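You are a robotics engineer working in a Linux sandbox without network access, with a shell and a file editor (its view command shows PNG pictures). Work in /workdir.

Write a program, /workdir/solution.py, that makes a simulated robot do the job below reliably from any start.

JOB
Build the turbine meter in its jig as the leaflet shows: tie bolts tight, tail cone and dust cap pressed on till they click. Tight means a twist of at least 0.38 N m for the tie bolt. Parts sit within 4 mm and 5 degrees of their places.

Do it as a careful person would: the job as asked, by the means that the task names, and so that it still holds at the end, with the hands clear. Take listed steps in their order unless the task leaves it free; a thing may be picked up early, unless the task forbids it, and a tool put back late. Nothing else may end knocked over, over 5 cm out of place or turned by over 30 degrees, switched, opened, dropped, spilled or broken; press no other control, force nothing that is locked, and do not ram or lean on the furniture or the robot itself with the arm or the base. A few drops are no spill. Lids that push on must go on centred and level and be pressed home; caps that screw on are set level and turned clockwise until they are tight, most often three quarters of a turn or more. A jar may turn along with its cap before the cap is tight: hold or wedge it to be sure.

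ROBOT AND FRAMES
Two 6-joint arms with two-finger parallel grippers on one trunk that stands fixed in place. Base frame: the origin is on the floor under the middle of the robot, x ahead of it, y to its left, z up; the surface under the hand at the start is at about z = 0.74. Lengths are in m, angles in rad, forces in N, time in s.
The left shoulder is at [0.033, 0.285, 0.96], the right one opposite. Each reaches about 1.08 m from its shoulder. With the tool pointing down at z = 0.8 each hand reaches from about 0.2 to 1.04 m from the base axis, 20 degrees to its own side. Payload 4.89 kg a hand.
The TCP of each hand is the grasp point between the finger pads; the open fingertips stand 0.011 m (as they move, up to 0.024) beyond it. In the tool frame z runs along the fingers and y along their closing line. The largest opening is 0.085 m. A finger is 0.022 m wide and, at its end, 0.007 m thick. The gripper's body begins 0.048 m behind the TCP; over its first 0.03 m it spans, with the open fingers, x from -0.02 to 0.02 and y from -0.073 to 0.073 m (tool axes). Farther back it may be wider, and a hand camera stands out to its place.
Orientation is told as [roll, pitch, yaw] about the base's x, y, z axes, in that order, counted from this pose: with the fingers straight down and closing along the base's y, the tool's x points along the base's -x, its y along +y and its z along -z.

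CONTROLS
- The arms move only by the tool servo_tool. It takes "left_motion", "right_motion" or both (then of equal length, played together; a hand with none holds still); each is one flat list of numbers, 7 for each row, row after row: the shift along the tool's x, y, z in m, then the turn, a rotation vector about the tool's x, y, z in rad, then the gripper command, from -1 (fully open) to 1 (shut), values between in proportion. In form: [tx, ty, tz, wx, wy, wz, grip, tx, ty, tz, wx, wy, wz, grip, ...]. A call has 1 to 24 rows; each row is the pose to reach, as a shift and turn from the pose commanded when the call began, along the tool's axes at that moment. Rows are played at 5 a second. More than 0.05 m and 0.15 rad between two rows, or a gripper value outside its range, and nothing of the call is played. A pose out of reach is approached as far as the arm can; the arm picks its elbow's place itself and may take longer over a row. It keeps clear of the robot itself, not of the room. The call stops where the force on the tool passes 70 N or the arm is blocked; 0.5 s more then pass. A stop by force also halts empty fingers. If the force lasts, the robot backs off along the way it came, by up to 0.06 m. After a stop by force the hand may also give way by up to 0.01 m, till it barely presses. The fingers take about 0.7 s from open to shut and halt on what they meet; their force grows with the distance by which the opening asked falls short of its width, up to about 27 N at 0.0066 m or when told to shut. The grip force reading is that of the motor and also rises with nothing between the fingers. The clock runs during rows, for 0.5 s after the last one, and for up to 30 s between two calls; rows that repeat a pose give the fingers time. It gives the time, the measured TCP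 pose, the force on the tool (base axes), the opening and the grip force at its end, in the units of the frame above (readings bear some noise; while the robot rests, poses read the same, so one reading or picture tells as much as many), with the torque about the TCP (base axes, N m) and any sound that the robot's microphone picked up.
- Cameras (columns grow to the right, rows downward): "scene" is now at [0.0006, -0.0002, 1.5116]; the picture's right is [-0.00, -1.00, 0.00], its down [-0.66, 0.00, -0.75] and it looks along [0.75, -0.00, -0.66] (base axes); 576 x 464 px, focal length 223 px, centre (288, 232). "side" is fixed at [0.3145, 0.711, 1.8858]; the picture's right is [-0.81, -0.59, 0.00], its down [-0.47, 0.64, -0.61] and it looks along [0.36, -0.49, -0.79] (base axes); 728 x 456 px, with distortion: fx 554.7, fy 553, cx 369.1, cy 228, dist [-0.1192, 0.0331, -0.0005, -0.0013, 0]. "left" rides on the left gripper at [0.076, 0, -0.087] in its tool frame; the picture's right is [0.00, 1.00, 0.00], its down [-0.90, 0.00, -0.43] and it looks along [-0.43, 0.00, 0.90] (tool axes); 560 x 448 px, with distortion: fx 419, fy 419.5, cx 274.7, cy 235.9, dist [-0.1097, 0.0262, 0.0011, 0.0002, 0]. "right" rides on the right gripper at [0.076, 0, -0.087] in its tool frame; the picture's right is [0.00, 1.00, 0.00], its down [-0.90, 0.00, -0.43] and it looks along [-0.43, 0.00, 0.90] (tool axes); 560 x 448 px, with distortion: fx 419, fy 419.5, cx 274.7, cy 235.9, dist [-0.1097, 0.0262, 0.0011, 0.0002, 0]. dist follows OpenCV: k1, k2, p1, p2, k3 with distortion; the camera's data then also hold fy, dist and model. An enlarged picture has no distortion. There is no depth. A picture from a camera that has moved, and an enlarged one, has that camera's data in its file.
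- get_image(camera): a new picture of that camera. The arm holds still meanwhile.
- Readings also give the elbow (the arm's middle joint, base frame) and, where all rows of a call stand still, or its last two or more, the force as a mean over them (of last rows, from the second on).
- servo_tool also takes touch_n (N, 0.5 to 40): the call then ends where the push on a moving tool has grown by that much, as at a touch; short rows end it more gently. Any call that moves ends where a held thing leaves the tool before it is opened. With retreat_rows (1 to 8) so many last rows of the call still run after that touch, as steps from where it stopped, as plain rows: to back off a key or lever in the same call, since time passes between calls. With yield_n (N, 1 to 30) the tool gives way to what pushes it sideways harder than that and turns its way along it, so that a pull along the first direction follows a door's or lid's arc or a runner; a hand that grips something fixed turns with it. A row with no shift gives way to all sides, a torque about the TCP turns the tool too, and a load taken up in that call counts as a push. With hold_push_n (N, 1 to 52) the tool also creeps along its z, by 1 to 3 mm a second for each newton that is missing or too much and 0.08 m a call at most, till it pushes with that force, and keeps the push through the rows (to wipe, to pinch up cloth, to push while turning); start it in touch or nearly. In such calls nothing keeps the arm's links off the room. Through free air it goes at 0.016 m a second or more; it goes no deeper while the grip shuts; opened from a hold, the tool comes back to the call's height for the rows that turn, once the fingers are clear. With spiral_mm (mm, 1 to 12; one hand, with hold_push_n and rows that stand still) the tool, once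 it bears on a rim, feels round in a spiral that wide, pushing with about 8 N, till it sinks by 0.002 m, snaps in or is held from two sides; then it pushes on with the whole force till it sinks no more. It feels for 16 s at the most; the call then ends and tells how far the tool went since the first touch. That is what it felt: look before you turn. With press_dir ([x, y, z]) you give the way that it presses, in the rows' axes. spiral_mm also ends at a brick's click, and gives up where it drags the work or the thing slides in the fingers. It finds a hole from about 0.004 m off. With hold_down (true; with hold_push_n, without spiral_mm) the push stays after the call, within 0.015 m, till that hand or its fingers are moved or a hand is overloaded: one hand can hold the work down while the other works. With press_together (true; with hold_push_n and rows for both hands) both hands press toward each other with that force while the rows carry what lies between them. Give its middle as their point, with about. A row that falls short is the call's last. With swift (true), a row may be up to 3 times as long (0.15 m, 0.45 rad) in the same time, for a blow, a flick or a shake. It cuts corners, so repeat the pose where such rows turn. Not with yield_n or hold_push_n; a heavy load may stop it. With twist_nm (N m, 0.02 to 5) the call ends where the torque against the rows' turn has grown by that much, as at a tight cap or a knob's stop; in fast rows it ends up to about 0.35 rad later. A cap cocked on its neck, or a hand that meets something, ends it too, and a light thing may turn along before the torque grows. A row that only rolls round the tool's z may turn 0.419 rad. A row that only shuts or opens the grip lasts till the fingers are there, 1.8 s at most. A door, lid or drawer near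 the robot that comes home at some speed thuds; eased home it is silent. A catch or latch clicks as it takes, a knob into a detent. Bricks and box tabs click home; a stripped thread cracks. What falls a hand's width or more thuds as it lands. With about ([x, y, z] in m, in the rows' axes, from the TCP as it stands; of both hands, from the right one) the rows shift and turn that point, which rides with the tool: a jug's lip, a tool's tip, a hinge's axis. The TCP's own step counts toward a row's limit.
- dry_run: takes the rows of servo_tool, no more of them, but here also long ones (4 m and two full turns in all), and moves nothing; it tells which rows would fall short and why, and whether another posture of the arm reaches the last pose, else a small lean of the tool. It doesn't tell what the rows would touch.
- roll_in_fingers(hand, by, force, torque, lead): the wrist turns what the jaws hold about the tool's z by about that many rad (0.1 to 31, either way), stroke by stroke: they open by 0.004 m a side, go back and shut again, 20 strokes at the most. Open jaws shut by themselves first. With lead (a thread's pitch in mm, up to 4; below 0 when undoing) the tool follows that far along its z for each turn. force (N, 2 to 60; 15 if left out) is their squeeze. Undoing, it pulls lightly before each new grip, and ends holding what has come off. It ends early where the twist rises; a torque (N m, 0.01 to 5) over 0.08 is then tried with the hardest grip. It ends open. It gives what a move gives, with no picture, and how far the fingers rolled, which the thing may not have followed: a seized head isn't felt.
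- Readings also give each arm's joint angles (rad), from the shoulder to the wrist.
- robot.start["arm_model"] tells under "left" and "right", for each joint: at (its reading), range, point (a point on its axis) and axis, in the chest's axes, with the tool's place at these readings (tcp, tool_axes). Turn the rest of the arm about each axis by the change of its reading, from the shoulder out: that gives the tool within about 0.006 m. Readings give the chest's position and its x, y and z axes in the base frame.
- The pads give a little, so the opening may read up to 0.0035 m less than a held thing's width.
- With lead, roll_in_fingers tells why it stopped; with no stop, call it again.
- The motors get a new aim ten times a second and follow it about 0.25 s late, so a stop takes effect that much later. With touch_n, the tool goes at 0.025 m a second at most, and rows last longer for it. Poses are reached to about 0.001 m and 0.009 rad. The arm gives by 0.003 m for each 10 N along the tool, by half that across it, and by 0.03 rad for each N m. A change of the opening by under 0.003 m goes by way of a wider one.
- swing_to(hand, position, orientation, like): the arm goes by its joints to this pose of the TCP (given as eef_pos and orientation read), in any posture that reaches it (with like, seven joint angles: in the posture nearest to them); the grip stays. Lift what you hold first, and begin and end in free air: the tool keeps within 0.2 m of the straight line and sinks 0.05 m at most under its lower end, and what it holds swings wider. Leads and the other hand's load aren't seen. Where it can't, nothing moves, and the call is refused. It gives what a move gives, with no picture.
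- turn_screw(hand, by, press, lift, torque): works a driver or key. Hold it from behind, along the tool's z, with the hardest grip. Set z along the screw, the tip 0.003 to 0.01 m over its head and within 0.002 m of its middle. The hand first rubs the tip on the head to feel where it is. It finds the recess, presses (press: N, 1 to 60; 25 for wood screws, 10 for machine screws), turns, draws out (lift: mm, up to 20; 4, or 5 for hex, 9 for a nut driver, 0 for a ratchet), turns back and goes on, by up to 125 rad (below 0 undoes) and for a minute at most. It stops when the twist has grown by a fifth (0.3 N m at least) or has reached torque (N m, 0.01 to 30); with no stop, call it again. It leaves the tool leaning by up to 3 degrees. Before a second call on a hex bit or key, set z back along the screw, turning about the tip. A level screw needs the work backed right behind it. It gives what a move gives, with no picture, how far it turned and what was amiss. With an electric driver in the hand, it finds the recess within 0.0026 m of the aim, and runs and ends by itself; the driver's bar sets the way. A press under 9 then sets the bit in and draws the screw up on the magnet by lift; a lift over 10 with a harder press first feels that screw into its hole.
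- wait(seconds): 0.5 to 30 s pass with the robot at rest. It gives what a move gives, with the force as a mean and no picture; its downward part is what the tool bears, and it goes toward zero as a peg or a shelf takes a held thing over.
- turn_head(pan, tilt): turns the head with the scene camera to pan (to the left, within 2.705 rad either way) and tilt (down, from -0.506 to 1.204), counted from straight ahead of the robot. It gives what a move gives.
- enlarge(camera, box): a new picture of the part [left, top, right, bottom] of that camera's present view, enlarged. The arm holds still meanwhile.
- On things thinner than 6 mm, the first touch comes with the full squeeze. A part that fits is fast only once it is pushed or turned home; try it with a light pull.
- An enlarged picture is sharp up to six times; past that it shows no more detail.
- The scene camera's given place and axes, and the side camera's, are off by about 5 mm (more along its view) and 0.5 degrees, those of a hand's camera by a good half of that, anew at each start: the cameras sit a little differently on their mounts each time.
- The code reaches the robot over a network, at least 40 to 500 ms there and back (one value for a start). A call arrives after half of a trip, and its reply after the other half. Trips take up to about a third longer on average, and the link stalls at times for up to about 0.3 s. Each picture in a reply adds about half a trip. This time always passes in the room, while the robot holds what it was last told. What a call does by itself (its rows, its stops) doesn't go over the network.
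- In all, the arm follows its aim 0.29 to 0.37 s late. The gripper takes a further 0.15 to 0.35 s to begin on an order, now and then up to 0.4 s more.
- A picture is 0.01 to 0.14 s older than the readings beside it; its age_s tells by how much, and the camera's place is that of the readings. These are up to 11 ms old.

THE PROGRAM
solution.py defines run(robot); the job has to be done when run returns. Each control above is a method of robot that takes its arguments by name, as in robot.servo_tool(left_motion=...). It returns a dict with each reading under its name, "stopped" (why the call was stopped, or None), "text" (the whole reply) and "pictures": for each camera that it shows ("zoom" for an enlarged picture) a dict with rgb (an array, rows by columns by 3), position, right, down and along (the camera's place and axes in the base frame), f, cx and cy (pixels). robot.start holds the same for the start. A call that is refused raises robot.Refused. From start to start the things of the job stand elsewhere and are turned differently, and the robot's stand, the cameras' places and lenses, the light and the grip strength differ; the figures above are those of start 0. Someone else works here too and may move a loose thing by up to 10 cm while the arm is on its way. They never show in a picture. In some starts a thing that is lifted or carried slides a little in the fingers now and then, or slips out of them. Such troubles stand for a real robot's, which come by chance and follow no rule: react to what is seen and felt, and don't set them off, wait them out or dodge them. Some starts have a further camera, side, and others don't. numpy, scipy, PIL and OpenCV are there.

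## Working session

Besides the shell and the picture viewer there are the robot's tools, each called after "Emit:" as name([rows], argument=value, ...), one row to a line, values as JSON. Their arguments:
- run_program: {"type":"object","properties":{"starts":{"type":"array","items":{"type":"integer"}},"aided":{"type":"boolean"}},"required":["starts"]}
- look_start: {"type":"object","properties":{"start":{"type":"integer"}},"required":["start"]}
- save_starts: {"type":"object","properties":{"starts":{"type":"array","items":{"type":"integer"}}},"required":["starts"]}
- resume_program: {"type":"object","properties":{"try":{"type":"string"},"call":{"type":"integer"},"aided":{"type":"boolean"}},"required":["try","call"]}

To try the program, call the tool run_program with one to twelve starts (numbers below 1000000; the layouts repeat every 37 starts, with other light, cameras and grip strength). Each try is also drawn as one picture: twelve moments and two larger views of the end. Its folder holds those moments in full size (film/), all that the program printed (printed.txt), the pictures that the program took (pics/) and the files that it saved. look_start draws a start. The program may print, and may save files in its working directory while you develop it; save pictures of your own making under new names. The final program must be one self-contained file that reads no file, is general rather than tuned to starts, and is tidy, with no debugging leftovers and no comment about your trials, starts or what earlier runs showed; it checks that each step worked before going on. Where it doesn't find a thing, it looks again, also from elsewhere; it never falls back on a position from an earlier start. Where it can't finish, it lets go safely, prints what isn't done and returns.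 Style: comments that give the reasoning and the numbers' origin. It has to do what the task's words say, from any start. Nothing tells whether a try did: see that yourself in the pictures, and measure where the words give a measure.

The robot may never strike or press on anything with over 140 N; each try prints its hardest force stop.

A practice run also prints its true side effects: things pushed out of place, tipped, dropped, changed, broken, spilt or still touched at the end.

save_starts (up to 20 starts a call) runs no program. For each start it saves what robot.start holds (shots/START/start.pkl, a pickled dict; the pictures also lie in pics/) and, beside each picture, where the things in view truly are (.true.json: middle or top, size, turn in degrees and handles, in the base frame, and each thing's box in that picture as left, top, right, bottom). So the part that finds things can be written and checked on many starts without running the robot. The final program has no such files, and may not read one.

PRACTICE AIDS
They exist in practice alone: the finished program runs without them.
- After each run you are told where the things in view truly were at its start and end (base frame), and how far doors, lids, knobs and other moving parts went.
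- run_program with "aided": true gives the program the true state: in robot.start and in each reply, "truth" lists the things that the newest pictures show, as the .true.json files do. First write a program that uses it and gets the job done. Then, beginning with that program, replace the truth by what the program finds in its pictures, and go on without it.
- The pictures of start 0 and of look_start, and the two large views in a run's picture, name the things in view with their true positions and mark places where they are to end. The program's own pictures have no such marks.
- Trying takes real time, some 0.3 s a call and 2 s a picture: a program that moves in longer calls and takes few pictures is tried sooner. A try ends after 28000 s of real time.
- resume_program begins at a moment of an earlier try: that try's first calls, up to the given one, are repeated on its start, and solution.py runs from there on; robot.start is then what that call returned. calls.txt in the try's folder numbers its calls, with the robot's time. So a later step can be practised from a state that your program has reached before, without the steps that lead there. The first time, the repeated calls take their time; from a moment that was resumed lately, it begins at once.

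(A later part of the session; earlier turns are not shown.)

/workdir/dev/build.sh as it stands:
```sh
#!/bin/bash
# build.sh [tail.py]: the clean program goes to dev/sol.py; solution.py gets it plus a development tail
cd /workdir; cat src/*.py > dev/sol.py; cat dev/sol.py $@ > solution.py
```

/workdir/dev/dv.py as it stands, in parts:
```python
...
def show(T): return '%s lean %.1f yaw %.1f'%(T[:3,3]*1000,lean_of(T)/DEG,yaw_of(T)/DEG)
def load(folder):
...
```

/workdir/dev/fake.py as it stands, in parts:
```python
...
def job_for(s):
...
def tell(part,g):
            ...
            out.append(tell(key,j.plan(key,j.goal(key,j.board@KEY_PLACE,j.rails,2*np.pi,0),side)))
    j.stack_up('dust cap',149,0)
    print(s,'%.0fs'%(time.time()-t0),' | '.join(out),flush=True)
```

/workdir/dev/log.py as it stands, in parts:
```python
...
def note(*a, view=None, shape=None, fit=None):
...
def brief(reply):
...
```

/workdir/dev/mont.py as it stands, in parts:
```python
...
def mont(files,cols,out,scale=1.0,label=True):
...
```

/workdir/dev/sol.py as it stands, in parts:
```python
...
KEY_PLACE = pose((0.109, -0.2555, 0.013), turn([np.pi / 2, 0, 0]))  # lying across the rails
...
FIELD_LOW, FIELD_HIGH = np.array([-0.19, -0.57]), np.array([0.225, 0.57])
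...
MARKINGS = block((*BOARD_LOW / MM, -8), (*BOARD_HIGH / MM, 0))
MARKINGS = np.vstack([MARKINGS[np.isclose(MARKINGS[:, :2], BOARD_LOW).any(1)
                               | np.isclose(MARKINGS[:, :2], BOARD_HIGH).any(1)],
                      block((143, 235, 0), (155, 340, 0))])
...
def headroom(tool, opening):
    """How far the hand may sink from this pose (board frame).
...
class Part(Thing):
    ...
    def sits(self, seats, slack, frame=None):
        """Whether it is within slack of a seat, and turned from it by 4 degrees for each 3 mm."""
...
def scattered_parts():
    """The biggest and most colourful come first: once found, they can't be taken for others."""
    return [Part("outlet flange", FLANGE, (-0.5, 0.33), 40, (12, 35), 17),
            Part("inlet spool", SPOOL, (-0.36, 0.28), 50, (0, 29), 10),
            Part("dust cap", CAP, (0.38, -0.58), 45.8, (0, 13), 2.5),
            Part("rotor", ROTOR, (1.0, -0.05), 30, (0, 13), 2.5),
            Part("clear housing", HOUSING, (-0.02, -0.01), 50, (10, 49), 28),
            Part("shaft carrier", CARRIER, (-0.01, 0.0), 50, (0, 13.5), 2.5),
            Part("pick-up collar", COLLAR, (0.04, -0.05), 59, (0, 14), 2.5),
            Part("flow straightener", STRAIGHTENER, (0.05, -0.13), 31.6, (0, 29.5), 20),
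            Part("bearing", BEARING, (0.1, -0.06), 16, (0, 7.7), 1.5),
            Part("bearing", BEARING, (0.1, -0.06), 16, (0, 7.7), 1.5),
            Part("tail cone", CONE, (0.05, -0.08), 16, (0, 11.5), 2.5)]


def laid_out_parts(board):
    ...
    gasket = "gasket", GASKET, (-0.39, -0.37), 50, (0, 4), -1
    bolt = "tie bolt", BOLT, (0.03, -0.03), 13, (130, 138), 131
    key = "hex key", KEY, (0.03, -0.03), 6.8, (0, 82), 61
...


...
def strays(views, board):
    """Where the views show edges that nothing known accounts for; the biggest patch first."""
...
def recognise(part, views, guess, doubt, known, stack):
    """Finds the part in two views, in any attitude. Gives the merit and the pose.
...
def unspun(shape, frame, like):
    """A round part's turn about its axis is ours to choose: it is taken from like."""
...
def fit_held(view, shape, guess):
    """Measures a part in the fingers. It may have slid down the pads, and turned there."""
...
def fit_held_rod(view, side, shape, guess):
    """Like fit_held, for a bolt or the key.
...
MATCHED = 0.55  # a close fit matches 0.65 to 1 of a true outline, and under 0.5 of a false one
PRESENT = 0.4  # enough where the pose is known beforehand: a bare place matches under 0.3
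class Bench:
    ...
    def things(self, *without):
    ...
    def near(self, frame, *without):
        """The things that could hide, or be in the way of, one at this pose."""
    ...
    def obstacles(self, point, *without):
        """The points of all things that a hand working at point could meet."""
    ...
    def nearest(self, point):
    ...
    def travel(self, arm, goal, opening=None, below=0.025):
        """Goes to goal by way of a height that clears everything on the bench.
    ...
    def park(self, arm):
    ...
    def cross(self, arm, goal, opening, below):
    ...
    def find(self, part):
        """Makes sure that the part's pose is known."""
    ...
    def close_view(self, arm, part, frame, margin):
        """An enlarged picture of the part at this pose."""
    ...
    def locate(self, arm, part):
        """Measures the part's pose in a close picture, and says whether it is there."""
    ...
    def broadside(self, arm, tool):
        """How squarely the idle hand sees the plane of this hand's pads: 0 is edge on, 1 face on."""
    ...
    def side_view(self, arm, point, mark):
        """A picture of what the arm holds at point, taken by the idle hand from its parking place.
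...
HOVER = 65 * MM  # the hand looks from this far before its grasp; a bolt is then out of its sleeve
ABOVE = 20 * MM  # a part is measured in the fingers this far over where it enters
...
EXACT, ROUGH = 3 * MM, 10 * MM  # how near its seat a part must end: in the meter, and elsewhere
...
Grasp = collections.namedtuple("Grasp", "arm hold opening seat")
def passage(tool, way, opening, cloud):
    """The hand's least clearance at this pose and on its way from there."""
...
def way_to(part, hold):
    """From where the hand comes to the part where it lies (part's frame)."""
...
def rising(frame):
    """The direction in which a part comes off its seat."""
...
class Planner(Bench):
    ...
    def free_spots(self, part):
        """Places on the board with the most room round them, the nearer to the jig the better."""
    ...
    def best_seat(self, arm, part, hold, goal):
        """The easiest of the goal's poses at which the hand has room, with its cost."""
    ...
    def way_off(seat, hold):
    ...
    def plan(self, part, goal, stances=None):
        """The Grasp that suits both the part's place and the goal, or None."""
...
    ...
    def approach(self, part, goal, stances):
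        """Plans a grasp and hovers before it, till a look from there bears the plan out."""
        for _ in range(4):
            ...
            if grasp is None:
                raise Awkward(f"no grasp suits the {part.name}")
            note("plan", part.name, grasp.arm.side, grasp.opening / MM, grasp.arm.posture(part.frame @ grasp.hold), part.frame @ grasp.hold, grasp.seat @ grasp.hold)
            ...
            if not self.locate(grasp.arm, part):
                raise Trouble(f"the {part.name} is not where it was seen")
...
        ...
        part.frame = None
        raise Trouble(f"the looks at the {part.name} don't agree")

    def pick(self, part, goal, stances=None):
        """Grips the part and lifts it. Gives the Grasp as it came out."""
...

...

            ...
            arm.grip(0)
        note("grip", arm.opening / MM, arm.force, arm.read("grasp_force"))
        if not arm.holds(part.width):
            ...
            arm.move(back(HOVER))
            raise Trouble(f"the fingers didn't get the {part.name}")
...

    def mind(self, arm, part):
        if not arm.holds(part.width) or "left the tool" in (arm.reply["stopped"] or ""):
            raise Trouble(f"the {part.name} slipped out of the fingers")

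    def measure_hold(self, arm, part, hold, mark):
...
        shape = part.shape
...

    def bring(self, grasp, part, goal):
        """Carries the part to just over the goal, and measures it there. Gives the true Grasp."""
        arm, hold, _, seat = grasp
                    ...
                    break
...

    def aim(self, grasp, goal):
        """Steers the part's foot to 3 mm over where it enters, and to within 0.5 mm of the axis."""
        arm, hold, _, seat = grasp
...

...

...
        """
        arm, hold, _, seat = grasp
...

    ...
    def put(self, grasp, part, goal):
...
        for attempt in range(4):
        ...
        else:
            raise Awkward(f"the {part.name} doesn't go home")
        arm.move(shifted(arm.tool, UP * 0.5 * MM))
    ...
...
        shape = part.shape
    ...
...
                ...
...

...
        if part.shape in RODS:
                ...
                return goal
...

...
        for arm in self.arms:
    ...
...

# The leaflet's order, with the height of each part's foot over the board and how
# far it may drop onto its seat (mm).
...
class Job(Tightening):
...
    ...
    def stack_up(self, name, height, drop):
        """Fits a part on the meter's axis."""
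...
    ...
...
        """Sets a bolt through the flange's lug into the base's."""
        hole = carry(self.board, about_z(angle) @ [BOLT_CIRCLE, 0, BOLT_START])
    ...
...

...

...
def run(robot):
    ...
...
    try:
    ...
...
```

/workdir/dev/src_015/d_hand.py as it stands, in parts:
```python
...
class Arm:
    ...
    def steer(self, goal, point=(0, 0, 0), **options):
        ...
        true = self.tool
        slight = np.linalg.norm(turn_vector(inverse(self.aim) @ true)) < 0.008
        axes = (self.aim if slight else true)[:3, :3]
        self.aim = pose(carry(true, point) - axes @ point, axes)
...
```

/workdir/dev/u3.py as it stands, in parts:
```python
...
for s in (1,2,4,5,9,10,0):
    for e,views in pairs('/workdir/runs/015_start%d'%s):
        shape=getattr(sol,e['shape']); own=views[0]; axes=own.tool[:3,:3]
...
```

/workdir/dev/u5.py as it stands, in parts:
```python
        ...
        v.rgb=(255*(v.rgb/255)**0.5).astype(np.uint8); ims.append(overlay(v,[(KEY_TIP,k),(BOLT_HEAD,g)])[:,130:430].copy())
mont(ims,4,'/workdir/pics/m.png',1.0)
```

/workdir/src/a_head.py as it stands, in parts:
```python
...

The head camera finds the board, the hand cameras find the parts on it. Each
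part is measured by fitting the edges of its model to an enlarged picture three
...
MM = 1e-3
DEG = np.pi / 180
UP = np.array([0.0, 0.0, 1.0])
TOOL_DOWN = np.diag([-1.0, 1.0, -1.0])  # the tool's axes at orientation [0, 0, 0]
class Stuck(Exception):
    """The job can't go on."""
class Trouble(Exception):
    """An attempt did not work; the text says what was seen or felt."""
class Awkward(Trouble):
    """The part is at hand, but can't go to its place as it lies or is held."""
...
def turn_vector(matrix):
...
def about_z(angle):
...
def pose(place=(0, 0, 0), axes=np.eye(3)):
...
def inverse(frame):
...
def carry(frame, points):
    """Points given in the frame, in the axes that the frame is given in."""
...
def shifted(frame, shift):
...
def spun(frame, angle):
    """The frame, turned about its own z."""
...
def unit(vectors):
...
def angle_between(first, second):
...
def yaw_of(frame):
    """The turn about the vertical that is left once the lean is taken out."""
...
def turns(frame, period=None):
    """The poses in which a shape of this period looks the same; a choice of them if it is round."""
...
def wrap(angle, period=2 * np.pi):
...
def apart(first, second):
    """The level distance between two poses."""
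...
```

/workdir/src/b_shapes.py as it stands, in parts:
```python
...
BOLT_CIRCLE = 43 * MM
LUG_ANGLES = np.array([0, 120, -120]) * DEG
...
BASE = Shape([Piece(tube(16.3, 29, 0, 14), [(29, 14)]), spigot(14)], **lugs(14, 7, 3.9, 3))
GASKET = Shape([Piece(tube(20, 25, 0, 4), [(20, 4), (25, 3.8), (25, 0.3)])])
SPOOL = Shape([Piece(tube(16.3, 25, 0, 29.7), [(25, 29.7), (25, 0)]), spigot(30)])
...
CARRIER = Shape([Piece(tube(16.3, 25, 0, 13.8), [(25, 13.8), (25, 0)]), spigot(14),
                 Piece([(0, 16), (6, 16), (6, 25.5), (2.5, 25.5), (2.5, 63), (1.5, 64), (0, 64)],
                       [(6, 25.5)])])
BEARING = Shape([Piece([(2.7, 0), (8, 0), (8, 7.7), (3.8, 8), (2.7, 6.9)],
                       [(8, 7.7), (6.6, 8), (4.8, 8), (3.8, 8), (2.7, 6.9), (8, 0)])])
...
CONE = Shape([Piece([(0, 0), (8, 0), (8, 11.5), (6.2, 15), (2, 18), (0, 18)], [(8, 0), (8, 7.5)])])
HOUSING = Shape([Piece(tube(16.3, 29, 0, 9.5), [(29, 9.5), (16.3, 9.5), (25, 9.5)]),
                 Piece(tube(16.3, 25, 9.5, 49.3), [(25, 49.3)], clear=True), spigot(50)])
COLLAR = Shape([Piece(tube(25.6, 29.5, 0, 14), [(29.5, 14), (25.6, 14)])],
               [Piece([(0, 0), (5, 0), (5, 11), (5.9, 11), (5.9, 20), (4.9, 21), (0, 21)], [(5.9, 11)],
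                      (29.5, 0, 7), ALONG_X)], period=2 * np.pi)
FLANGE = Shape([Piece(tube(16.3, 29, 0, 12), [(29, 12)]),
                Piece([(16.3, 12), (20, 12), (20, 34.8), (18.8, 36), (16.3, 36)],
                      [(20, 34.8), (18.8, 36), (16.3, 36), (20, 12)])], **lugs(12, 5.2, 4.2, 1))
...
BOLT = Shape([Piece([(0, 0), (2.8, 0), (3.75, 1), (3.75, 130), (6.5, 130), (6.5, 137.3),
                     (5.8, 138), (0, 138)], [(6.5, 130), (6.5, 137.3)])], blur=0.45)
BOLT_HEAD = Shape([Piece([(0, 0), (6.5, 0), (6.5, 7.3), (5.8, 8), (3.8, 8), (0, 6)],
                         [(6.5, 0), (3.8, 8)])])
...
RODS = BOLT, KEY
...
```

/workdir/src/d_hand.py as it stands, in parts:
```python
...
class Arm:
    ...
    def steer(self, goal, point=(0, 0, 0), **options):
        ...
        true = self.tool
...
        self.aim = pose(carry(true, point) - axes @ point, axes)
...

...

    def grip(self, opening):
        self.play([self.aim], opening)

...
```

```bash
cd /workdir; cat > src/g_hands.py <<'E'


# --------------------------------------------------------------------------
# Picking and placing
# --------------------------------------------------------------------------

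class Hands(Planner):
    @property
    def clicks(self):
        return sum(arm.clicks for arm in self.arms)

    def approach(self, part, goal, stances):
        """Plans a grasp and hovers before it, till a look from there bears the plan out."""
        for _ in range(4):
            grasp, before = self.plan(part, goal, stances), part.frame
            if grasp is None:
                raise Awkward(f"no grasp suits the {part.name}")
            note("plan", part.name, grasp.arm.side, grasp.opening / MM, grasp.arm.posture(part.frame @ grasp.hold), part.frame @ grasp.hold, grasp.seat @ grasp.hold)
            hover = part.frame @ shifted(grasp.hold, way_to(part, grasp.hold) * HOVER)
            self.travel(grasp.arm, hover, grasp.opening)
            if not self.locate(grasp.arm, part):
                raise Trouble(f"the {part.name} is not where it was seen")
            if apart(before, part.frame) < 3 * MM and angle_between(before, part.frame) < 4 * DEG:
                return grasp
        part.frame = None
        raise Trouble(f"the looks at the {part.name} don't agree")

    def pick(self, part, goal, stances=None):
        """Grips the part and lifts it. Gives the Grasp as it came out."""
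        part.haunts = [part.frame] * part.propped
        grasp = self.approach(part, goal, stances)
        arm, hold, way, frame = grasp.arm, grasp.hold, way_to(part, grasp.hold), part.frame
        part.frame, part.propped, part.haunts = None, False, [frame]

        def back(distance):
            return frame @ shifted(hold, way * distance)

        # The pause just short of the part takes out the arm's play. Should the part have been
        # moved meanwhile, the fingers stop on it at 5 N.
        tips = (0, 0, tip_reach(part.width))
        stopped = arm.steer(back(part.zone[1] - part.tips + 6 * MM), tips, step=0.005, touch_n=5)
        for _ in range(3):
            stopped = stopped or arm.steer(back(0), tips, step=0.003, touch_n=5)
            miss = np.linalg.norm(carry(arm.tool, tips) - carry(back(0), tips))
            if miss < 1.2 * MM:
                break
        note("down", (inverse(frame) @ arm.tool - hold)[:3, 3] / MM, arm.reply["stopped"])
        if miss < 2.5 * MM:
            arm.grip(0)
        note("grip", arm.opening / MM, arm.force, arm.read("grasp_force"))
        if not arm.holds(part.width):
            arm.grip(grasp.opening)
            arm.move(back(HOVER))
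            raise Trouble(f"the fingers didn't get the {part.name}")
        hold = inverse(frame) @ arm.tool
        centring = (part.shape.middle - hold[:3, 3]) @ hold[:3, 1]  # done by the closing fingers
        arm.move(shifted(arm.aim, UP * HOVER), step=0.01)
        self.mind(arm, part)
        return grasp._replace(hold=hold @ pose((0, centring, 0)))

    def mind(self, arm, part):
        if not arm.holds(part.width) or "left the tool" in (arm.reply["stopped"] or ""):
            raise Trouble(f"the {part.name} slipped out of the fingers")

    def measure_hold(self, arm, part, hold, mark):
        """How the part sits in the fingers now; None if the pictures don't tell."""
        shape = part.shape
        middle = part.middle(arm.tool @ inverse(hold))
        view = arm.look(middle, 2 * shape.span + shape.height * (1 + hold[2, 2] / 2) + 0.02)
        guess = view.tool @ inverse(hold)
        if shape in RODS:
            side = self.side_view(arm, middle, mark)
            match, frame = fit_held_rod(view, side, shape, guess)
            note("hold2", part.name, view=side, shape=shape, fit=frame)
        else:
            match, frame = fit_held(view, shape, guess)
        note("hold", part.name, match, view.tool[:3, :3].T @ (frame[:3, 3] - guess[:3, 3]) / MM, view.tool[:3, :3].T @ turn_vector(frame @ inverse(guess)) / DEG, view=view, shape=shape, fit=frame)
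        return inverse(unspun(shape, frame, guess)) @ view.tool if match > PRESENT else None

    def bring(self, grasp, part, goal):
        """Carries the part to just over the goal, and measures it there. Gives the true Grasp."""
        arm, hold, _, seat = grasp
        height = goal.entry + ABOVE
        for _ in range(4):
            self.travel(arm, shifted(seat, rising(seat) * height) @ hold,
                        below=max(np.linalg.norm(hold[:3, 3]), 0.025))
            part.haunts = [seat, part.haunts[-1]]
            self.mind(arm, part)
            true = self.measure_hold(arm, part, hold, goal.mark)
            if true is None:
                height += 15 * MM  # for another background
            elif np.linalg.norm((true - hold)[:3, 3]) < 5 * MM and angle_between(true, hold) < 3 * DEG:
                return grasp._replace(hold=true, seat=seat)
            else:
                hold, seat = true, self.best_seat(arm, part, true, goal)[1]
                if seat is None:
                    break
        raise Awkward(f"the {part.name} sits badly in the fingers")

    def aim(self, grasp, goal):
        """Steers the part's foot to 3 mm over where it enters, and to within 0.5 mm of the axis."""
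        arm, hold, _, seat = grasp
        foot = inverse(hold)[:3, 3]
        for height in np.array([8, 3, 3, 3]) * MM:
            spot = shifted(seat, rising(seat) * (goal.entry + height))
            arm.steer(spot @ hold, foot, step=0.004)
            error = carry(arm.tool, foot) - spot[:3, 3]
            if height < 5 * MM and np.hypot(*error[:2]) < 0.5 * MM:
                break
        note("aim", error / MM)

    def sink(self, grasp, part, goal, feel):
        """Lowers the part till it bears, and says whether it went home.

        feel: if it stays on a rim, it is to feel round for its way in.
        """
        arm, hold, _, seat = grasp
        clicks = self.clicks

        def height():
            return (arm.tool @ inverse(hold) - seat)[2, 3]

        def push(depth, step, force):
            stopped = arm.move(shifted(seat, -rising(seat) * depth) @ hold, step=step, touch_n=force)
            note("push", force, (arm.tool @ inverse(hold) - seat)[:3, 3] / MM, arm.force, brief(arm.reply))
            self.mind(arm, part)
            return stopped

        # 2.5 mm too far makes about 4 N, as the arm gives.
        stopped = push(2.5 * MM, max(1.5 * MM, goal.entry / 40), 6)
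        if part.shape is BOLT and goal.mark.shape is not SLEEVE:
            # It must come to rest on its thread; beside it, it would sink on by 7 mm.
            return (stopped or push(5.5 * MM, 1 * MM, 3)) and -4 * MM < height() < 5 * MM
        snaps = part.shape in SNAPS and goal.slack == EXACT
        for force in (20, 35) * snaps:
            if self.clicks == clicks and height() < 6 * MM:
                push(force * 0.6 * MM, 1 * MM, force)
        if feel and height() > goal.drop + 1.5 * MM and self.clicks == clicks and part.shape not in RODS:
            arm.press([arm.aim] * 2, 8, spiral_mm=3)
            note("spiral", height() / MM, arm.force, brief(arm.reply))
            self.mind(arm, part)
            for force in (20, 35) * snaps:
                if self.clicks == clicks and height() < 6 * MM:
                    push(force * 0.6 * MM, 1 * MM, force)
        return self.clicks > clicks if snaps else height() < goal.drop + 1.5 * MM

    def put(self, grasp, part, goal):
        """Puts the held part on the goal, and measures where it has come to rest."""
        for attempt in range(4):
            grasp = self.bring(grasp, part, goal)
            arm, hold, _, seat = grasp
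            self.aim(grasp, goal)
            self.mind(arm, part)
            if self.sink(grasp, part, goal, feel=attempt > 0):
                break
            rise = goal.entry + ABOVE - (arm.tool @ inverse(hold) - seat)[2, 3]
            arm.move(shifted(arm.aim, rising(seat) * rise), step=0.005)
        else:
            raise Awkward(f"the {part.name} doesn't go home")
        arm.move(shifted(arm.tool, UP * 0.5 * MM))
        arm.grip(part.width + 8 * MM)
        arm.move(shifted(arm.aim, self.way_off(seat, hold)), step=0.012)
        self.check(arm, part, seat, goal.slack)

    def check(self, arm, part, seat, slack):
        """Enters the part's pose if a picture shows it on the seat."""
        shape = part.shape
        view = self.close_view(arm, part, seat, 0.015)
        ray = unit(part.middle(seat) - view.eye)
        normal = UP if ray[2] < -0.5 else ray
        frame = view.slide(shape, seat, 0.7 * slack, grain=0.3 * MM, normal=normal)[1]
        # A rod's outline says little about its distance.
        match, free = refine([view], shape, frame, [(0.5 if shape in RODS else 2) * MM] * 3 + [0.1] * 3)
        note("check", part.name, match, (part.middle(free) - part.middle(seat)) / MM, np.linalg.norm(np.cross(free[:3, 2], seat[:3, 2])) / DEG, turn_vector(free @ inverse(seat))[2] / DEG, view=view, shape=shape, fit=free)
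        if match > (PRESENT if shape in RODS else MATCHED) and part.sits([seat], slack, free):
            # Knowing the height and the lean makes the place the more exact.
            part.frame = refine([view], shape, frame, (2 * MM, 2 * MM, *STANDING[2:]))[1]
            part.propped = True

    # ---- mishaps

    def deliver(self, part, seats, host, drop=0.0, slack=EXACT):
        """Gets the part onto one of the seats, wherever it is or falls on the way."""
        clicks, awkward = self.clicks, False
        for _ in range(12):
            try:
                self.empty_hands(part)
                self.find(part)
                if part.sits(seats, slack) and (part.shape not in SNAPS or self.clicks > clicks):
                    return
                goal = self.spare_goal(part) if awkward else self.goal(part, seats, host, drop, slack)
                awkward = False
                self.put(self.pick(part, goal), part, goal)
            except Trouble as trouble:
                print(trouble)
                note("TROUBLE", trouble)
                awkward = isinstance(trouble, Awkward) and part.frame is not None
        raise Stuck(f"the {part.name} doesn't get to its place")

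    def spare_goal(self, part):
        """A place where the part can be stood up, to be taken afresh."""
        if part.shape in RODS:
            goals = (self.goal(part, turns(sleeve.frame), [sleeve], 3 * MM) for sleeve in self.sleeves
                     if all(apart(sleeve.frame, each.frame) > 5 * MM for each in self.loose
                            if each.frame is not None))
        else:
            goals = (self.goal(part, turns(spot), [], 3 * MM, ROUGH) for spot in self.free_spots(part))
        for goal in goals:
            if self.plan(part, goal):
                return goal
        raise Stuck(f"the {part.name} lies where no hand can take it")

    def empty_hands(self, part):
        """Opens a shut hand, and first sets down what it still holds."""
        for arm in self.arms:
            if arm.asked == 0:
                arm.rest()
                if arm.opening > 2 * MM:
                    part.haunts = [self.set_down(arm, part)]
                self.park(arm)
                arm.grip(OPEN)

    def set_down(self, arm, part):
        """Lowers the hand's load, just as it is held, onto a free spot. Gives that spot."""
        high = UP * (part.shape.height + 0.02)
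        spot = min(self.free_spots(part),
                   key=lambda each: arm.strain(pose(each[:3, 3], arm.aim[:3, :3]), high) == np.inf)
        over = pose(spot[:3, 3] + high, arm.aim[:3, :3])
        self.travel(arm, over, below=part.shape.height)
        arm.move(shifted(over, -UP * headroom(inverse(self.board) @ over, arm.opening)),
                 step=0.003, touch_n=4)
        arm.grip(arm.opening + 14 * MM)
        arm.move(shifted(arm.aim, UP * HOVER), step=0.012)
        return spot
E
cat > src/h_key.py <<'E'


# --------------------------------------------------------------------------
# The hex key. An upright hand doesn't reach over the far bolt, so the key is
# held at a slant, by its bend, and the hand circles the bolt's axis.
# --------------------------------------------------------------------------

SLANT = 30 * DEG
FLAT = 60 * DEG
BACKLASH = 6 * DEG  # a 6 mm key turns this far either way in a 6.3 mm socket
SOCKET = 4.7 * MM  # its depth
TIGHT = 0.46  # N m; the 0.38 asked for, and four times the noise of the reading


class Drive:
    """A hand with the key over one bolt. head: the top of that bolt. angle: the key's yaw."""

    def __init__(self, arm, hold, head, angle):
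        self.arm, self.hold, self.head, self.angle = arm, hold, head, angle

    def at(self, angle, height):
        """The tool's pose with the key's tip this high over the head."""
        return spun(shifted(self.head, UP * height), angle) @ self.hold

    @property
    def tip(self):
        return (self.arm.tool @ inverse(self.hold) - self.head)[:3, 3]

    @property
    def twist(self):
        """The torque about the bolt's axis."""
        lever = (self.arm.tool - self.head)[:3, 3]
        return abs(self.arm.read("moment") + np.cross(lever, self.arm.force))[2]

    def circle(self, end, height, step):
        angles = np.linspace(self.angle, end, 2 + int(abs(end - self.angle) / step))
        return [self.at(angle, height) for angle in angles[1:]]

    def swing(self, end, height):
        """Draws the key up, and circles to end."""
        arm = self.arm
        arm.aim = arm.tool
        rise = UP * (height - self.tip[2])
        path = [shifted(arm.aim, rise * share) for share in (0.5, 1, 1)]
        stopped = arm.play(path + self.circle(end, height, 0.13) + [self.at(end, height)])
        if stopped:
            raise Trouble(f"the key was stopped over the bolt: {stopped.split(';')[0]}")
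        self.angle = end

    def touch(self, height, aside=0.0):
        """Steers the tip to this high over the head, and lowers it from there till it bears."""
        arm, tip = self.arm, inverse(self.hold)[:3, 3]
        offset = about_z(self.angle) @ [0, aside, 0]
        for _ in range(3):
            arm.steer(shifted(self.at(self.angle, height), offset), tip, step=0.004)
            if np.hypot(*(self.tip - offset)[:2]) < 0.3 * MM:
                break
        arm.steer(shifted(self.at(self.angle, -6 * MM), offset), tip, step=0.7 * MM, touch_n=3)

    def run(self, end):
        """Turns on to end, pressing, so that the key drops in once its flats meet the socket's.

        Says whether the twist rose before that.
        """
        while self.angle > end + 2 * DEG:
            height = self.tip[2]
            self.arm.aim = self.at(self.angle, height)
            path = self.circle(max(end, self.angle - 2.6), height, 0.12)  # what one call takes
            stopped = self.arm.press(path, PRESS, twist_nm=0.15)
            self.angle += wrap(yaw_of(self.arm.tool @ inverse(self.hold)) - self.angle)
            if stopped:
                return True
        return False

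    def pull_tight(self, end):
        """Goes on in small steps, then eases off. Gives the highest twist that was read at rest."""
        arm, height = self.arm, self.tip[2] - 1 * MM
        most = 0.0
        # Too much twist would pry the fingers apart.
        while most < TIGHT and self.angle > end and arm.opening < 14 * MM:
            self.angle -= 3 * DEG
            arm.play([self.at(self.angle, height)] * 3)
            note("pull", self.angle / DEG, self.twist, arm.opening / MM, arm.force, self.tip / MM)
            most = max(most, self.twist)
        for _ in range(12):
            if self.twist > 0.08:
                self.angle += 4 * DEG
                arm.play([self.at(self.angle, height)] * 2)
                note("ease", self.angle / DEG, self.twist, arm.opening / MM)
        return most


PRESS = 4


class Tightening(Hands):
    def stroke(self, arm, hold, head):
        """The key's first and last angle in the longest stroke that the hand can make here.

        It is a number of flats and the backlash, so that the key meets the socket again.
        """
        cloud, step = self.obstacles(head[:3, 3]), 5 * DEG
        longest, start, first = 0.0, 0.0, None
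        for angle in np.arange(0, -4 * np.pi, -step):
            tool = spun(head, angle) @ hold
            if arm.strain(tool, UP * ABOVE) < 1.2 and clearance(tool, 6 * MM, cloud) > 0.01:
                first = angle if first is None else first
                longest, start = max((longest, start), (first - angle, first))
            else:
                first = None
        length = FLAT * int((longest - BACKLASH) / FLAT) + BACKLASH
        start -= (longest - length) / 2
        return start, start - length

    def gauge(self, drive, key, first, last, mark):
        """Measures the bolt's head from two sides, and the key's tip against it."""
        arm = drive.arm
        drive.swing(max(np.arange(first - FLAT, last - 1 * DEG, -15 * DEG),
                        key=lambda angle: min(self.broadside(arm, drive.at(angle, 0)), 0.7)), ABOVE)
        hold = self.measure_hold(arm, key, drive.hold, mark)
        drive.hold = drive.hold if hold is None else hold
        spot = drive.head[:3, 3] + UP * 8 * MM
        views = [arm.look(spot, 0.045)]
        drive.swing(first, ABOVE)
        views.append(arm.look(spot, 0.045))
        frame = shifted(drive.head, -UP * BOLT_HEAD.height)
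        frame = sighted(views, BOLT_HEAD, frame, 5 * MM, 0.2 * MM)[1]
        match, frame = refine(views, BOLT_HEAD, frame, [2 * MM] * 3 + [1e-4] * 3)
        note("head2", "bolt", view=views[0], shape=BOLT_HEAD, fit=frame)
        note("head", "bolt", match, (frame - drive.head)[:3, 3] / MM + [0, 0, 8], inverse(self.board) @ frame, view=views[1], shape=BOLT_HEAD, fit=frame)
        if match > PRESENT:
            drive.head = shifted(frame, UP * BOLT_HEAD.height)
        # The picture gives the line of sight to the tip; a touch beside the socket, its height.
        drive.touch(4 * MM, aside=4 * MM)
        arm.press([arm.aim] * 4, 3)
        error = drive.tip[2]
        drive.swing(first, 7 * MM)
        view = views[1]
        frame = shifted(view.tool @ inverse(drive.hold), -UP * error)
        frame = view.slide(KEY_TIP, frame, 5 * MM, grain=0.2 * MM)[1]
        match, frame = refine([view], KEY_TIP, frame, (*STANDING[:5], 1e-4))
        note("tip", "key", match, error / MM, (inverse(view.tool @ inverse(drive.hold)) @ frame)[:3, 3] / MM, view=view, shape=KEY_TIP, fit=frame)
        if match > MATCHED and abs(error) < 5 * MM:
            drive.hold = inverse(frame) @ view.tool

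    def screw_down(self, arm, hold, key, bolt, mark):
        """Turns the bolt till it is tight. Gives the hold as it was last measured."""
        head = pose(carry(bolt.frame, UP * BOLT.height))
        first, last = self.stroke(arm, hold, head)
        note("stroke", arm.side, first / DEG, (first - last) / DEG)
        if first - last < FLAT:
            raise Stuck("no hand can swing the key over a bolt")
        drive = Drive(arm, hold, head, first)
        self.travel(arm, drive.at(first, ABOVE), below=0.09)
        misses = 3
        for _ in range(60):  # the bolt has six turns to go, or 18 of the shortest strokes
            self.mind(arm, key)
            if misses == 3:
                self.gauge(drive, key, first, last, mark)
                misses = 0
            key.haunts = [spun(shifted(drive.head, -UP * SOCKET), first), key.haunts[-1]]
            drive.touch(1.5 * MM)
            note("set", drive.tip / MM)
            twist = drive.pull_tight(last) if drive.run(last) else 0.0
            # A stroke lowers the head by 1 mm at most, so a deeper tip is in the socket.
            entered = drive.tip[2] < -2.5 * MM
            note("run", "IN" if entered else "out", (first - drive.angle) / DEG, drive.tip / MM, arm.force, twist)
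            misses = 0 if entered else misses + 1
            drive.head[2, 3] += np.clip(drive.tip[2] + SOCKET * entered, -1.3 * MM, 0.3 * MM)
            bolt.frame = shifted(drive.head, -UP * BOLT.height)
            if entered and twist >= TIGHT:
                drive.swing(drive.angle, ABOVE)
                return drive.hold
            drive.swing(first, 7 * MM)
        raise Stuck("a tie bolt doesn't get tight")

    def stand_key(self, arm, key, hold):
        """Stands the key in an empty sleeve, turned so that the arm can take it in this hold."""
        self.empty_hands(key)
        self.find(key)
        goals = []
        for sleeve in (self.sleeves[1], self.sleeves[0], self.sleeves[2]):
            cloud = self.obstacles(sleeve.frame[:3, 3], key, sleeve)
            seats = [seat for seat in turns(sleeve.frame) if arm.strain(seat @ hold, UP * HOVER) < 0.8
                     and passage(seat @ hold, UP * HOVER, 0.02, cloud) > 6 * MM]
            goals += [self.goal(key, seats, [sleeve], 3 * MM, 6 * MM)] if seats else []
        if not goals:
            raise Stuck("the key can't be stood in a sleeve")
        goal = next((each for each in goals if key.sits(each.seats, each.slack) or self.plan(key, each)),
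                    goals[0])
        self.deliver(key, goal.seats, [goal.mark], goal.drop, goal.slack)
        stood = min(goal.seats, key=lambda seat: angle_between(seat, key.frame))
        return goal._replace(seats=[stood], arms=[arm])

    def tighten(self, key, bolts, mark):
        """Tightens the bolts. The key ends in a sleeve again, or wherever it has fallen."""
        hold = shifted(key.grasp(np.pi, SLANT), UP * 4 * MM)
        heads = [pose(carry(bolt.frame, UP * BOLT.height)) for bolt in bolts]
        sleeve = self.sleeves[1].frame @ pose((0, 0, 0.15), TOOL_DOWN)
        # The arm whose shortest stroke is the longest, provided it gets at the sleeves.
        arm = max(self.workers, key=lambda each: (each.leaned(sleeve, most=SLANT) is not None,
                  min(np.subtract(*self.stroke(each, hold, head)) for head in heads),
                  each is self.nearest(sleeve[:3, 3])))
        todo = list(bolts)
        for _ in range(6):
            try:
                goal = self.stand_key(arm, key, hold)
                grasp = self.pick(key, goal, [(0, hold)])
                while todo:
                    grasp = grasp._replace(hold=self.screw_down(arm, grasp.hold, key, todo[0], mark))
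                    todo.pop(0)
                self.put(grasp, key, goal)
            except Trouble as trouble:
                print(trouble)
                note("TROUBLE", trouble)
            if not todo:
                return
        raise Stuck("the key doesn't stay in the hand")
E
cat > src/i_job.py <<'E'


# --------------------------------------------------------------------------
# The job
# --------------------------------------------------------------------------

# The leaflet's order, with the height of each part's foot over the board and how
# far it may drop onto its seat (mm).
STEPS = [("gasket", 14, 6), ("inlet spool", 18, 0), ("flow straightener", 28, 14),
         ("gasket", 48, 6), ("shaft carrier", 52, 0),
         ("bearing", 78, 0), ("rotor", 86, 0), ("bearing", 100, 0), ("tail cone", 108, 0),
         ("gasket", 66, 6), ("clear housing", 70, 0), ("pick-up collar", 80, 0),
         ("gasket", 120, 6), ("outlet flange", 124, 0)]
CAP_STEP = "dust cap", 149, 0
BOLT_START = 13 * MM  # a bolt's foot, resting on the thread in the base
TUBES = BASE, SPOOL, CARRIER, HOUSING, FLANGE


class Job(Tightening):
    def part(self, name):
        """A loose part of this name; if there are several, one whose place is known."""
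        return min((part for part in self.loose if part.name == name),
                   key=lambda part: part.frame is None)

    def fitted(self, *shapes):
        return [thing for thing in self.stack if thing.shape in shapes]

    def fit(self, part, frame, drop):
        self.deliver(part, turns(frame, part.shape.period), self.stack, drop)
        self.loose.remove(part)
        self.stack.append(part)

    def stack_up(self, name, height, drop):
        """Fits a part on the meter's axis."""
        part = self.part(name)
        place = (inverse(self.board) @ self.fitted(*TUBES)[-1].frame)[:2, 3]
        # The spigots leave about 1 mm of play, of which 0.4 mm keep the stack from wandering.
        if part.shape in TUBES:
            place -= unit(place) * min(np.linalg.norm(place), 0.4 * MM)
        yaw = np.pi if part.shape is COLLAR else 0  # the leaflet shows its probe at the front
        self.fit(part, self.board @ pose((*place, height * MM), about_z(yaw)), drop * MM)

    def set_bolt(self, angle):
        """Sets a bolt through the flange's lug into the base's."""
        hole = carry(self.board, about_z(angle) @ [BOLT_CIRCLE, 0, BOLT_START])
        lugs = carry(self.fitted(FLANGE)[0].frame,
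                     [about_z(each) @ [BOLT_CIRCLE, 0, 12 * MM] for each in LUG_ANGLES])
        lug = min(lugs, key=lambda each: np.linalg.norm(each - hole))
        self.fit(self.part("tie bolt"), pose(hole, swing(UP, unit(lug - hole))), 3 * MM)

    def tighten_bolts(self):
        self.tighten(self.part("hex key"), self.fitted(BOLT), self.fitted(FLANGE)[0])

    def put_key_back(self):
        self.deliver(self.part("hex key"), [self.board @ KEY_PLACE], self.rails, 2 * MM, ROUGH)

    def steps(self):
        """The whole job, as pairs of what is to be done and a function that does it."""
        def stacking(step):
            return f"fit the {step[0]}", functools.partial(self.stack_up, *step)

        return [("find the jig", self.find_jig), ("find the parts", self.survey),
                *map(stacking, STEPS),
                *[("set a tie bolt", functools.partial(self.set_bolt, each)) for each in LUG_ANGLES],
                ("tighten the tie bolts", self.tighten_bolts), stacking(CAP_STEP),
                ("put the hex key back", self.put_key_back)]

    def withdraw(self):
        """Sets down whatever a hand still holds, and takes both hands clear."""
        lost = [part for part in self.loose if part.frame is None]
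        if lost:
            self.empty_hands(max(lost, key=lambda part: part.shape.height))
        for arm in self.arms:
            self.park(arm)


def run(robot):
    job = Job(robot)
    todo = job.steps()
    try:
        while todo:
            todo[0][1]()
            todo.pop(0)
    except (Stuck, Trouble, robot.Refused) as reason:
        print(f"Stopped: {reason}. Not done: {'; '.join(what for what, _ in todo)}.")
    try:
        job.withdraw()
    except (Trouble, robot.Refused) as reason:
        print(f"The hands are not clear: {reason}.")
    if not todo:
        print("The turbine meter is built.")
E
python3 - <<'E'
p='/workdir/src/d_hand.py'; s=open(p).read()
s=s.replace('''    def grip(self, opening):
''','''    def press(self, poses, force, **options):
        """Like play, while the tool presses straight down with this force."""
        down = [float(x) for x in -self.aim[2, :3]]
        return self.play(poses, hold_push_n=force, press_dir=down, **options)

    def grip(self, opening):
''')
s=s.replace("slight = np.linalg.norm(turn_vector(inverse(self.aim) @ true)) < 0.008\n        axes = (self.aim if slight else true)[:3, :3]","axes = (self.aim if angle_between(self.aim, true) < 0.008 else true)[:3, :3]")
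open(p,'w').write(s)
E
dev/build.sh; cd dev; export OMP_NUM_THREADS=1 OPENBLAS_NUM_THREADS=1; cat > u7.py <<'E'
from fake import *
L,vs=load('/workdir/runs/015_start11')
j=job_for(11); j.board=L['board']
for k0 in (31,40,48,56):
    views=vs[k0:k0+8]
    for t in j.things():
        if t.shape is not SPOOL:
            for v in views: v.explain(t.cloud)
    t0=time.time(); print([np.round(carry(inverse(j.board),p)[:2]*1000) for p in strays(views,j.board)],time.time()-t0)
part=j.part('inlet spool'); p=np.array([.799,.246,.765]); 
views=[vs[45],vs[53]]
for cand in (53,55,61,63):
    v=vs[cand]
    if v.shows(p[None])[0]: views[1]=v; print(cand); break
t0=time.time(); guess=pose(p-SPOOL.middle+[.008,-.006,0]); m,f=recognise(part,views,guess,0.03,j.near(guess,part),j.stack); print(m,show(f),part.middle(f),time.time()-t0)
E
python3 u7.py
```

```text
[array([19., -5.]), array([-175.,  338.]), array([-131., -212.]), array([ -45., -465.]), array([201., 324.]), array([  96., -407.]), array([ 94., 143.]), array([132., -95.]), array([ 7., -6.]), array([-32., 491.]), array([ 114., -168.]), array([  24., -517.]), array([-84., 301.]), array([  67., -159.]), array([-49., 430.]), array([ -53., -428.]), array([107., 242.]), array([-118.,  313.]), array([ 64., 498.]), array([100., 229.]), array([208., 199.]), array([8., 7.]), array([ 120., -112.]), array([-61., -81.]), array([  82., -425.]), array([ 102., -437.]), array([-96., -60.]), array([  59., -477.]), array([  44., -158.]), array([-40., 456.])] 3.2225661277770996
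[array([ 0., -2.]), array([-124., -219.]), array([ 3., -3.]), array([  38., -561.]), array([ -49., -464.]), array([ 60., 514.]), array([ 131., -210.]), array([  96., -405.]), array([ -52., -427.]), array([ -76., -510.]), array([133., -44.]), array([ 113., -168.]), array([134., -97.]), array([  34., -523.]), array([-37., 322.]), array([ -87., -398.]), array([  65., -159.]), array([ 59., 319.]), array([-115.,  246.]), array([ -26., -299.]), array([-70., 312.]), array([207., 198.]), array([  12., -510.]), array([ -41., -268.]), array([-80.,   2.]), array([ -24., -424.])] 2.7516117095947266
[array([26., -7.]), array([-145., -174.]), array([-175.,  444.]), array([-0., -2.]), array([  44., -562.]), array([-131., -224.]), array([ 61., 512.]), array([209.,  88.]), array([ 74., 170.]), array([ 106., -404.]), array([-51., 415.]), array([-96., -39.]), array([-117.,  314.]), array([  36., -522.]), array([  17., -510.]), array([-10., 319.]), array([223., 103.]), array([ -4., 337.]), array([  6., 288.]), array([-96., -59.]), array([  97., -569.]), array([ -49., -205.]), array([ 140., -100.])] 2.6958601474761963
[array([ 15., -16.]), array([-175.,  337.]), array([213.,  45.]), array([-130., -211.]), array([ -45., -465.]), array([103., 235.]), array([ 91., 145.]), array([  96., -406.]), array([ 62., 508.]), array([169., 351.]), array([133., -43.]), array([ 26., 324.]), array([ -4., 318.]), array([-34., 479.]), array([ 112., -165.]), array([  8., 281.]), array([-60., -82.]), array([  70., -160.]), array([ 68., 116.]), array([-45., 393.]), array([ 7., -6.]), array([-84., 300.]), array([209., 199.]), array([  28., -519.]), array([ 158., -483.]), array([  44., -159.]), array([ -52., -428.]), array([-119.,  314.]), array([8., 7.]), array([  13., -512.])] 3.011373519897461
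53
0.653179190751445 [804.73 264.37 765.34] lean 90.4 yaw -16.9 [0.8  0.25 0.77] 10.665979385375977
```

```bash
cd /workdir/dev; export OMP_NUM_THREADS=1 OPENBLAS_NUM_THREADS=1; cat > u7.py <<'E'
from fake import *
ims=[]
def density_of(views,board):
    cell = 2 * MM
    xs, ys = (np.arange(low, high, cell) for low, high in zip(FIELD_LOW, FIELD_HIGH))
    plane = carry(board, np.stack([*np.meshgrid(xs, ys), np.zeros((len(ys), len(xs)))], -1))
    density = np.zeros(plane.shape[:2], np.float32)
    for view in views:
        view.explain(carry(board, MARKINGS))
        seen = cv2.erode(view.shows(plane).astype(np.uint8), np.ones((7, 7)))
        edges = cv2.GaussianBlur(np.maximum(np.max(view.edge_maps(2),0)-0.2,0), (0, 0), 1)
        edges = cv2.remap(edges, (view.project(plane)/2).astype(np.float32), None, cv2.INTER_LINEAR)
        density = np.maximum(density, cv2.GaussianBlur(edges * seen, (0, 0), 2.5))
    return density
for s,k0,skip in ((11,31,(SPOOL,)),(11,40,(SPOOL,BEARING)),(11,48,(SPOOL,CONE,GASKET)),(4,9,(BEARING,CONE,HOUSING)),(5,9,(BEARING,CONE,HOUSING))):
    L,vs=load('/workdir/runs/015_start%d'%s); j=job_for(s)
    if k0==9: k0=[v.number for v in vs if v.tool[2,3]>1.15][0]
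    views=vs[k0:k0+8]
    for t in j.things():
        if t.shape not in skip:
            for v in views: v.explain(t.cloud)
    d=density_of(views,L['board']); print(np.percentile(d,[50,90,99,100]))
    ims.append(cv2.cvtColor((255*np.clip(d/0.1,0,1)**0.5).astype(np.uint8),cv2.COLOR_GRAY2BGR))
mont(ims,5,'/workdir/pics/m.png',1.0)
E
python3 u7.py
```

```text
[0.   0.08 0.23 0.42]
[0.   0.08 0.22 0.35]
[0.   0.07 0.19 0.31]
[0.   0.09 0.25 0.35]
[0.   0.09 0.24 0.36]
```

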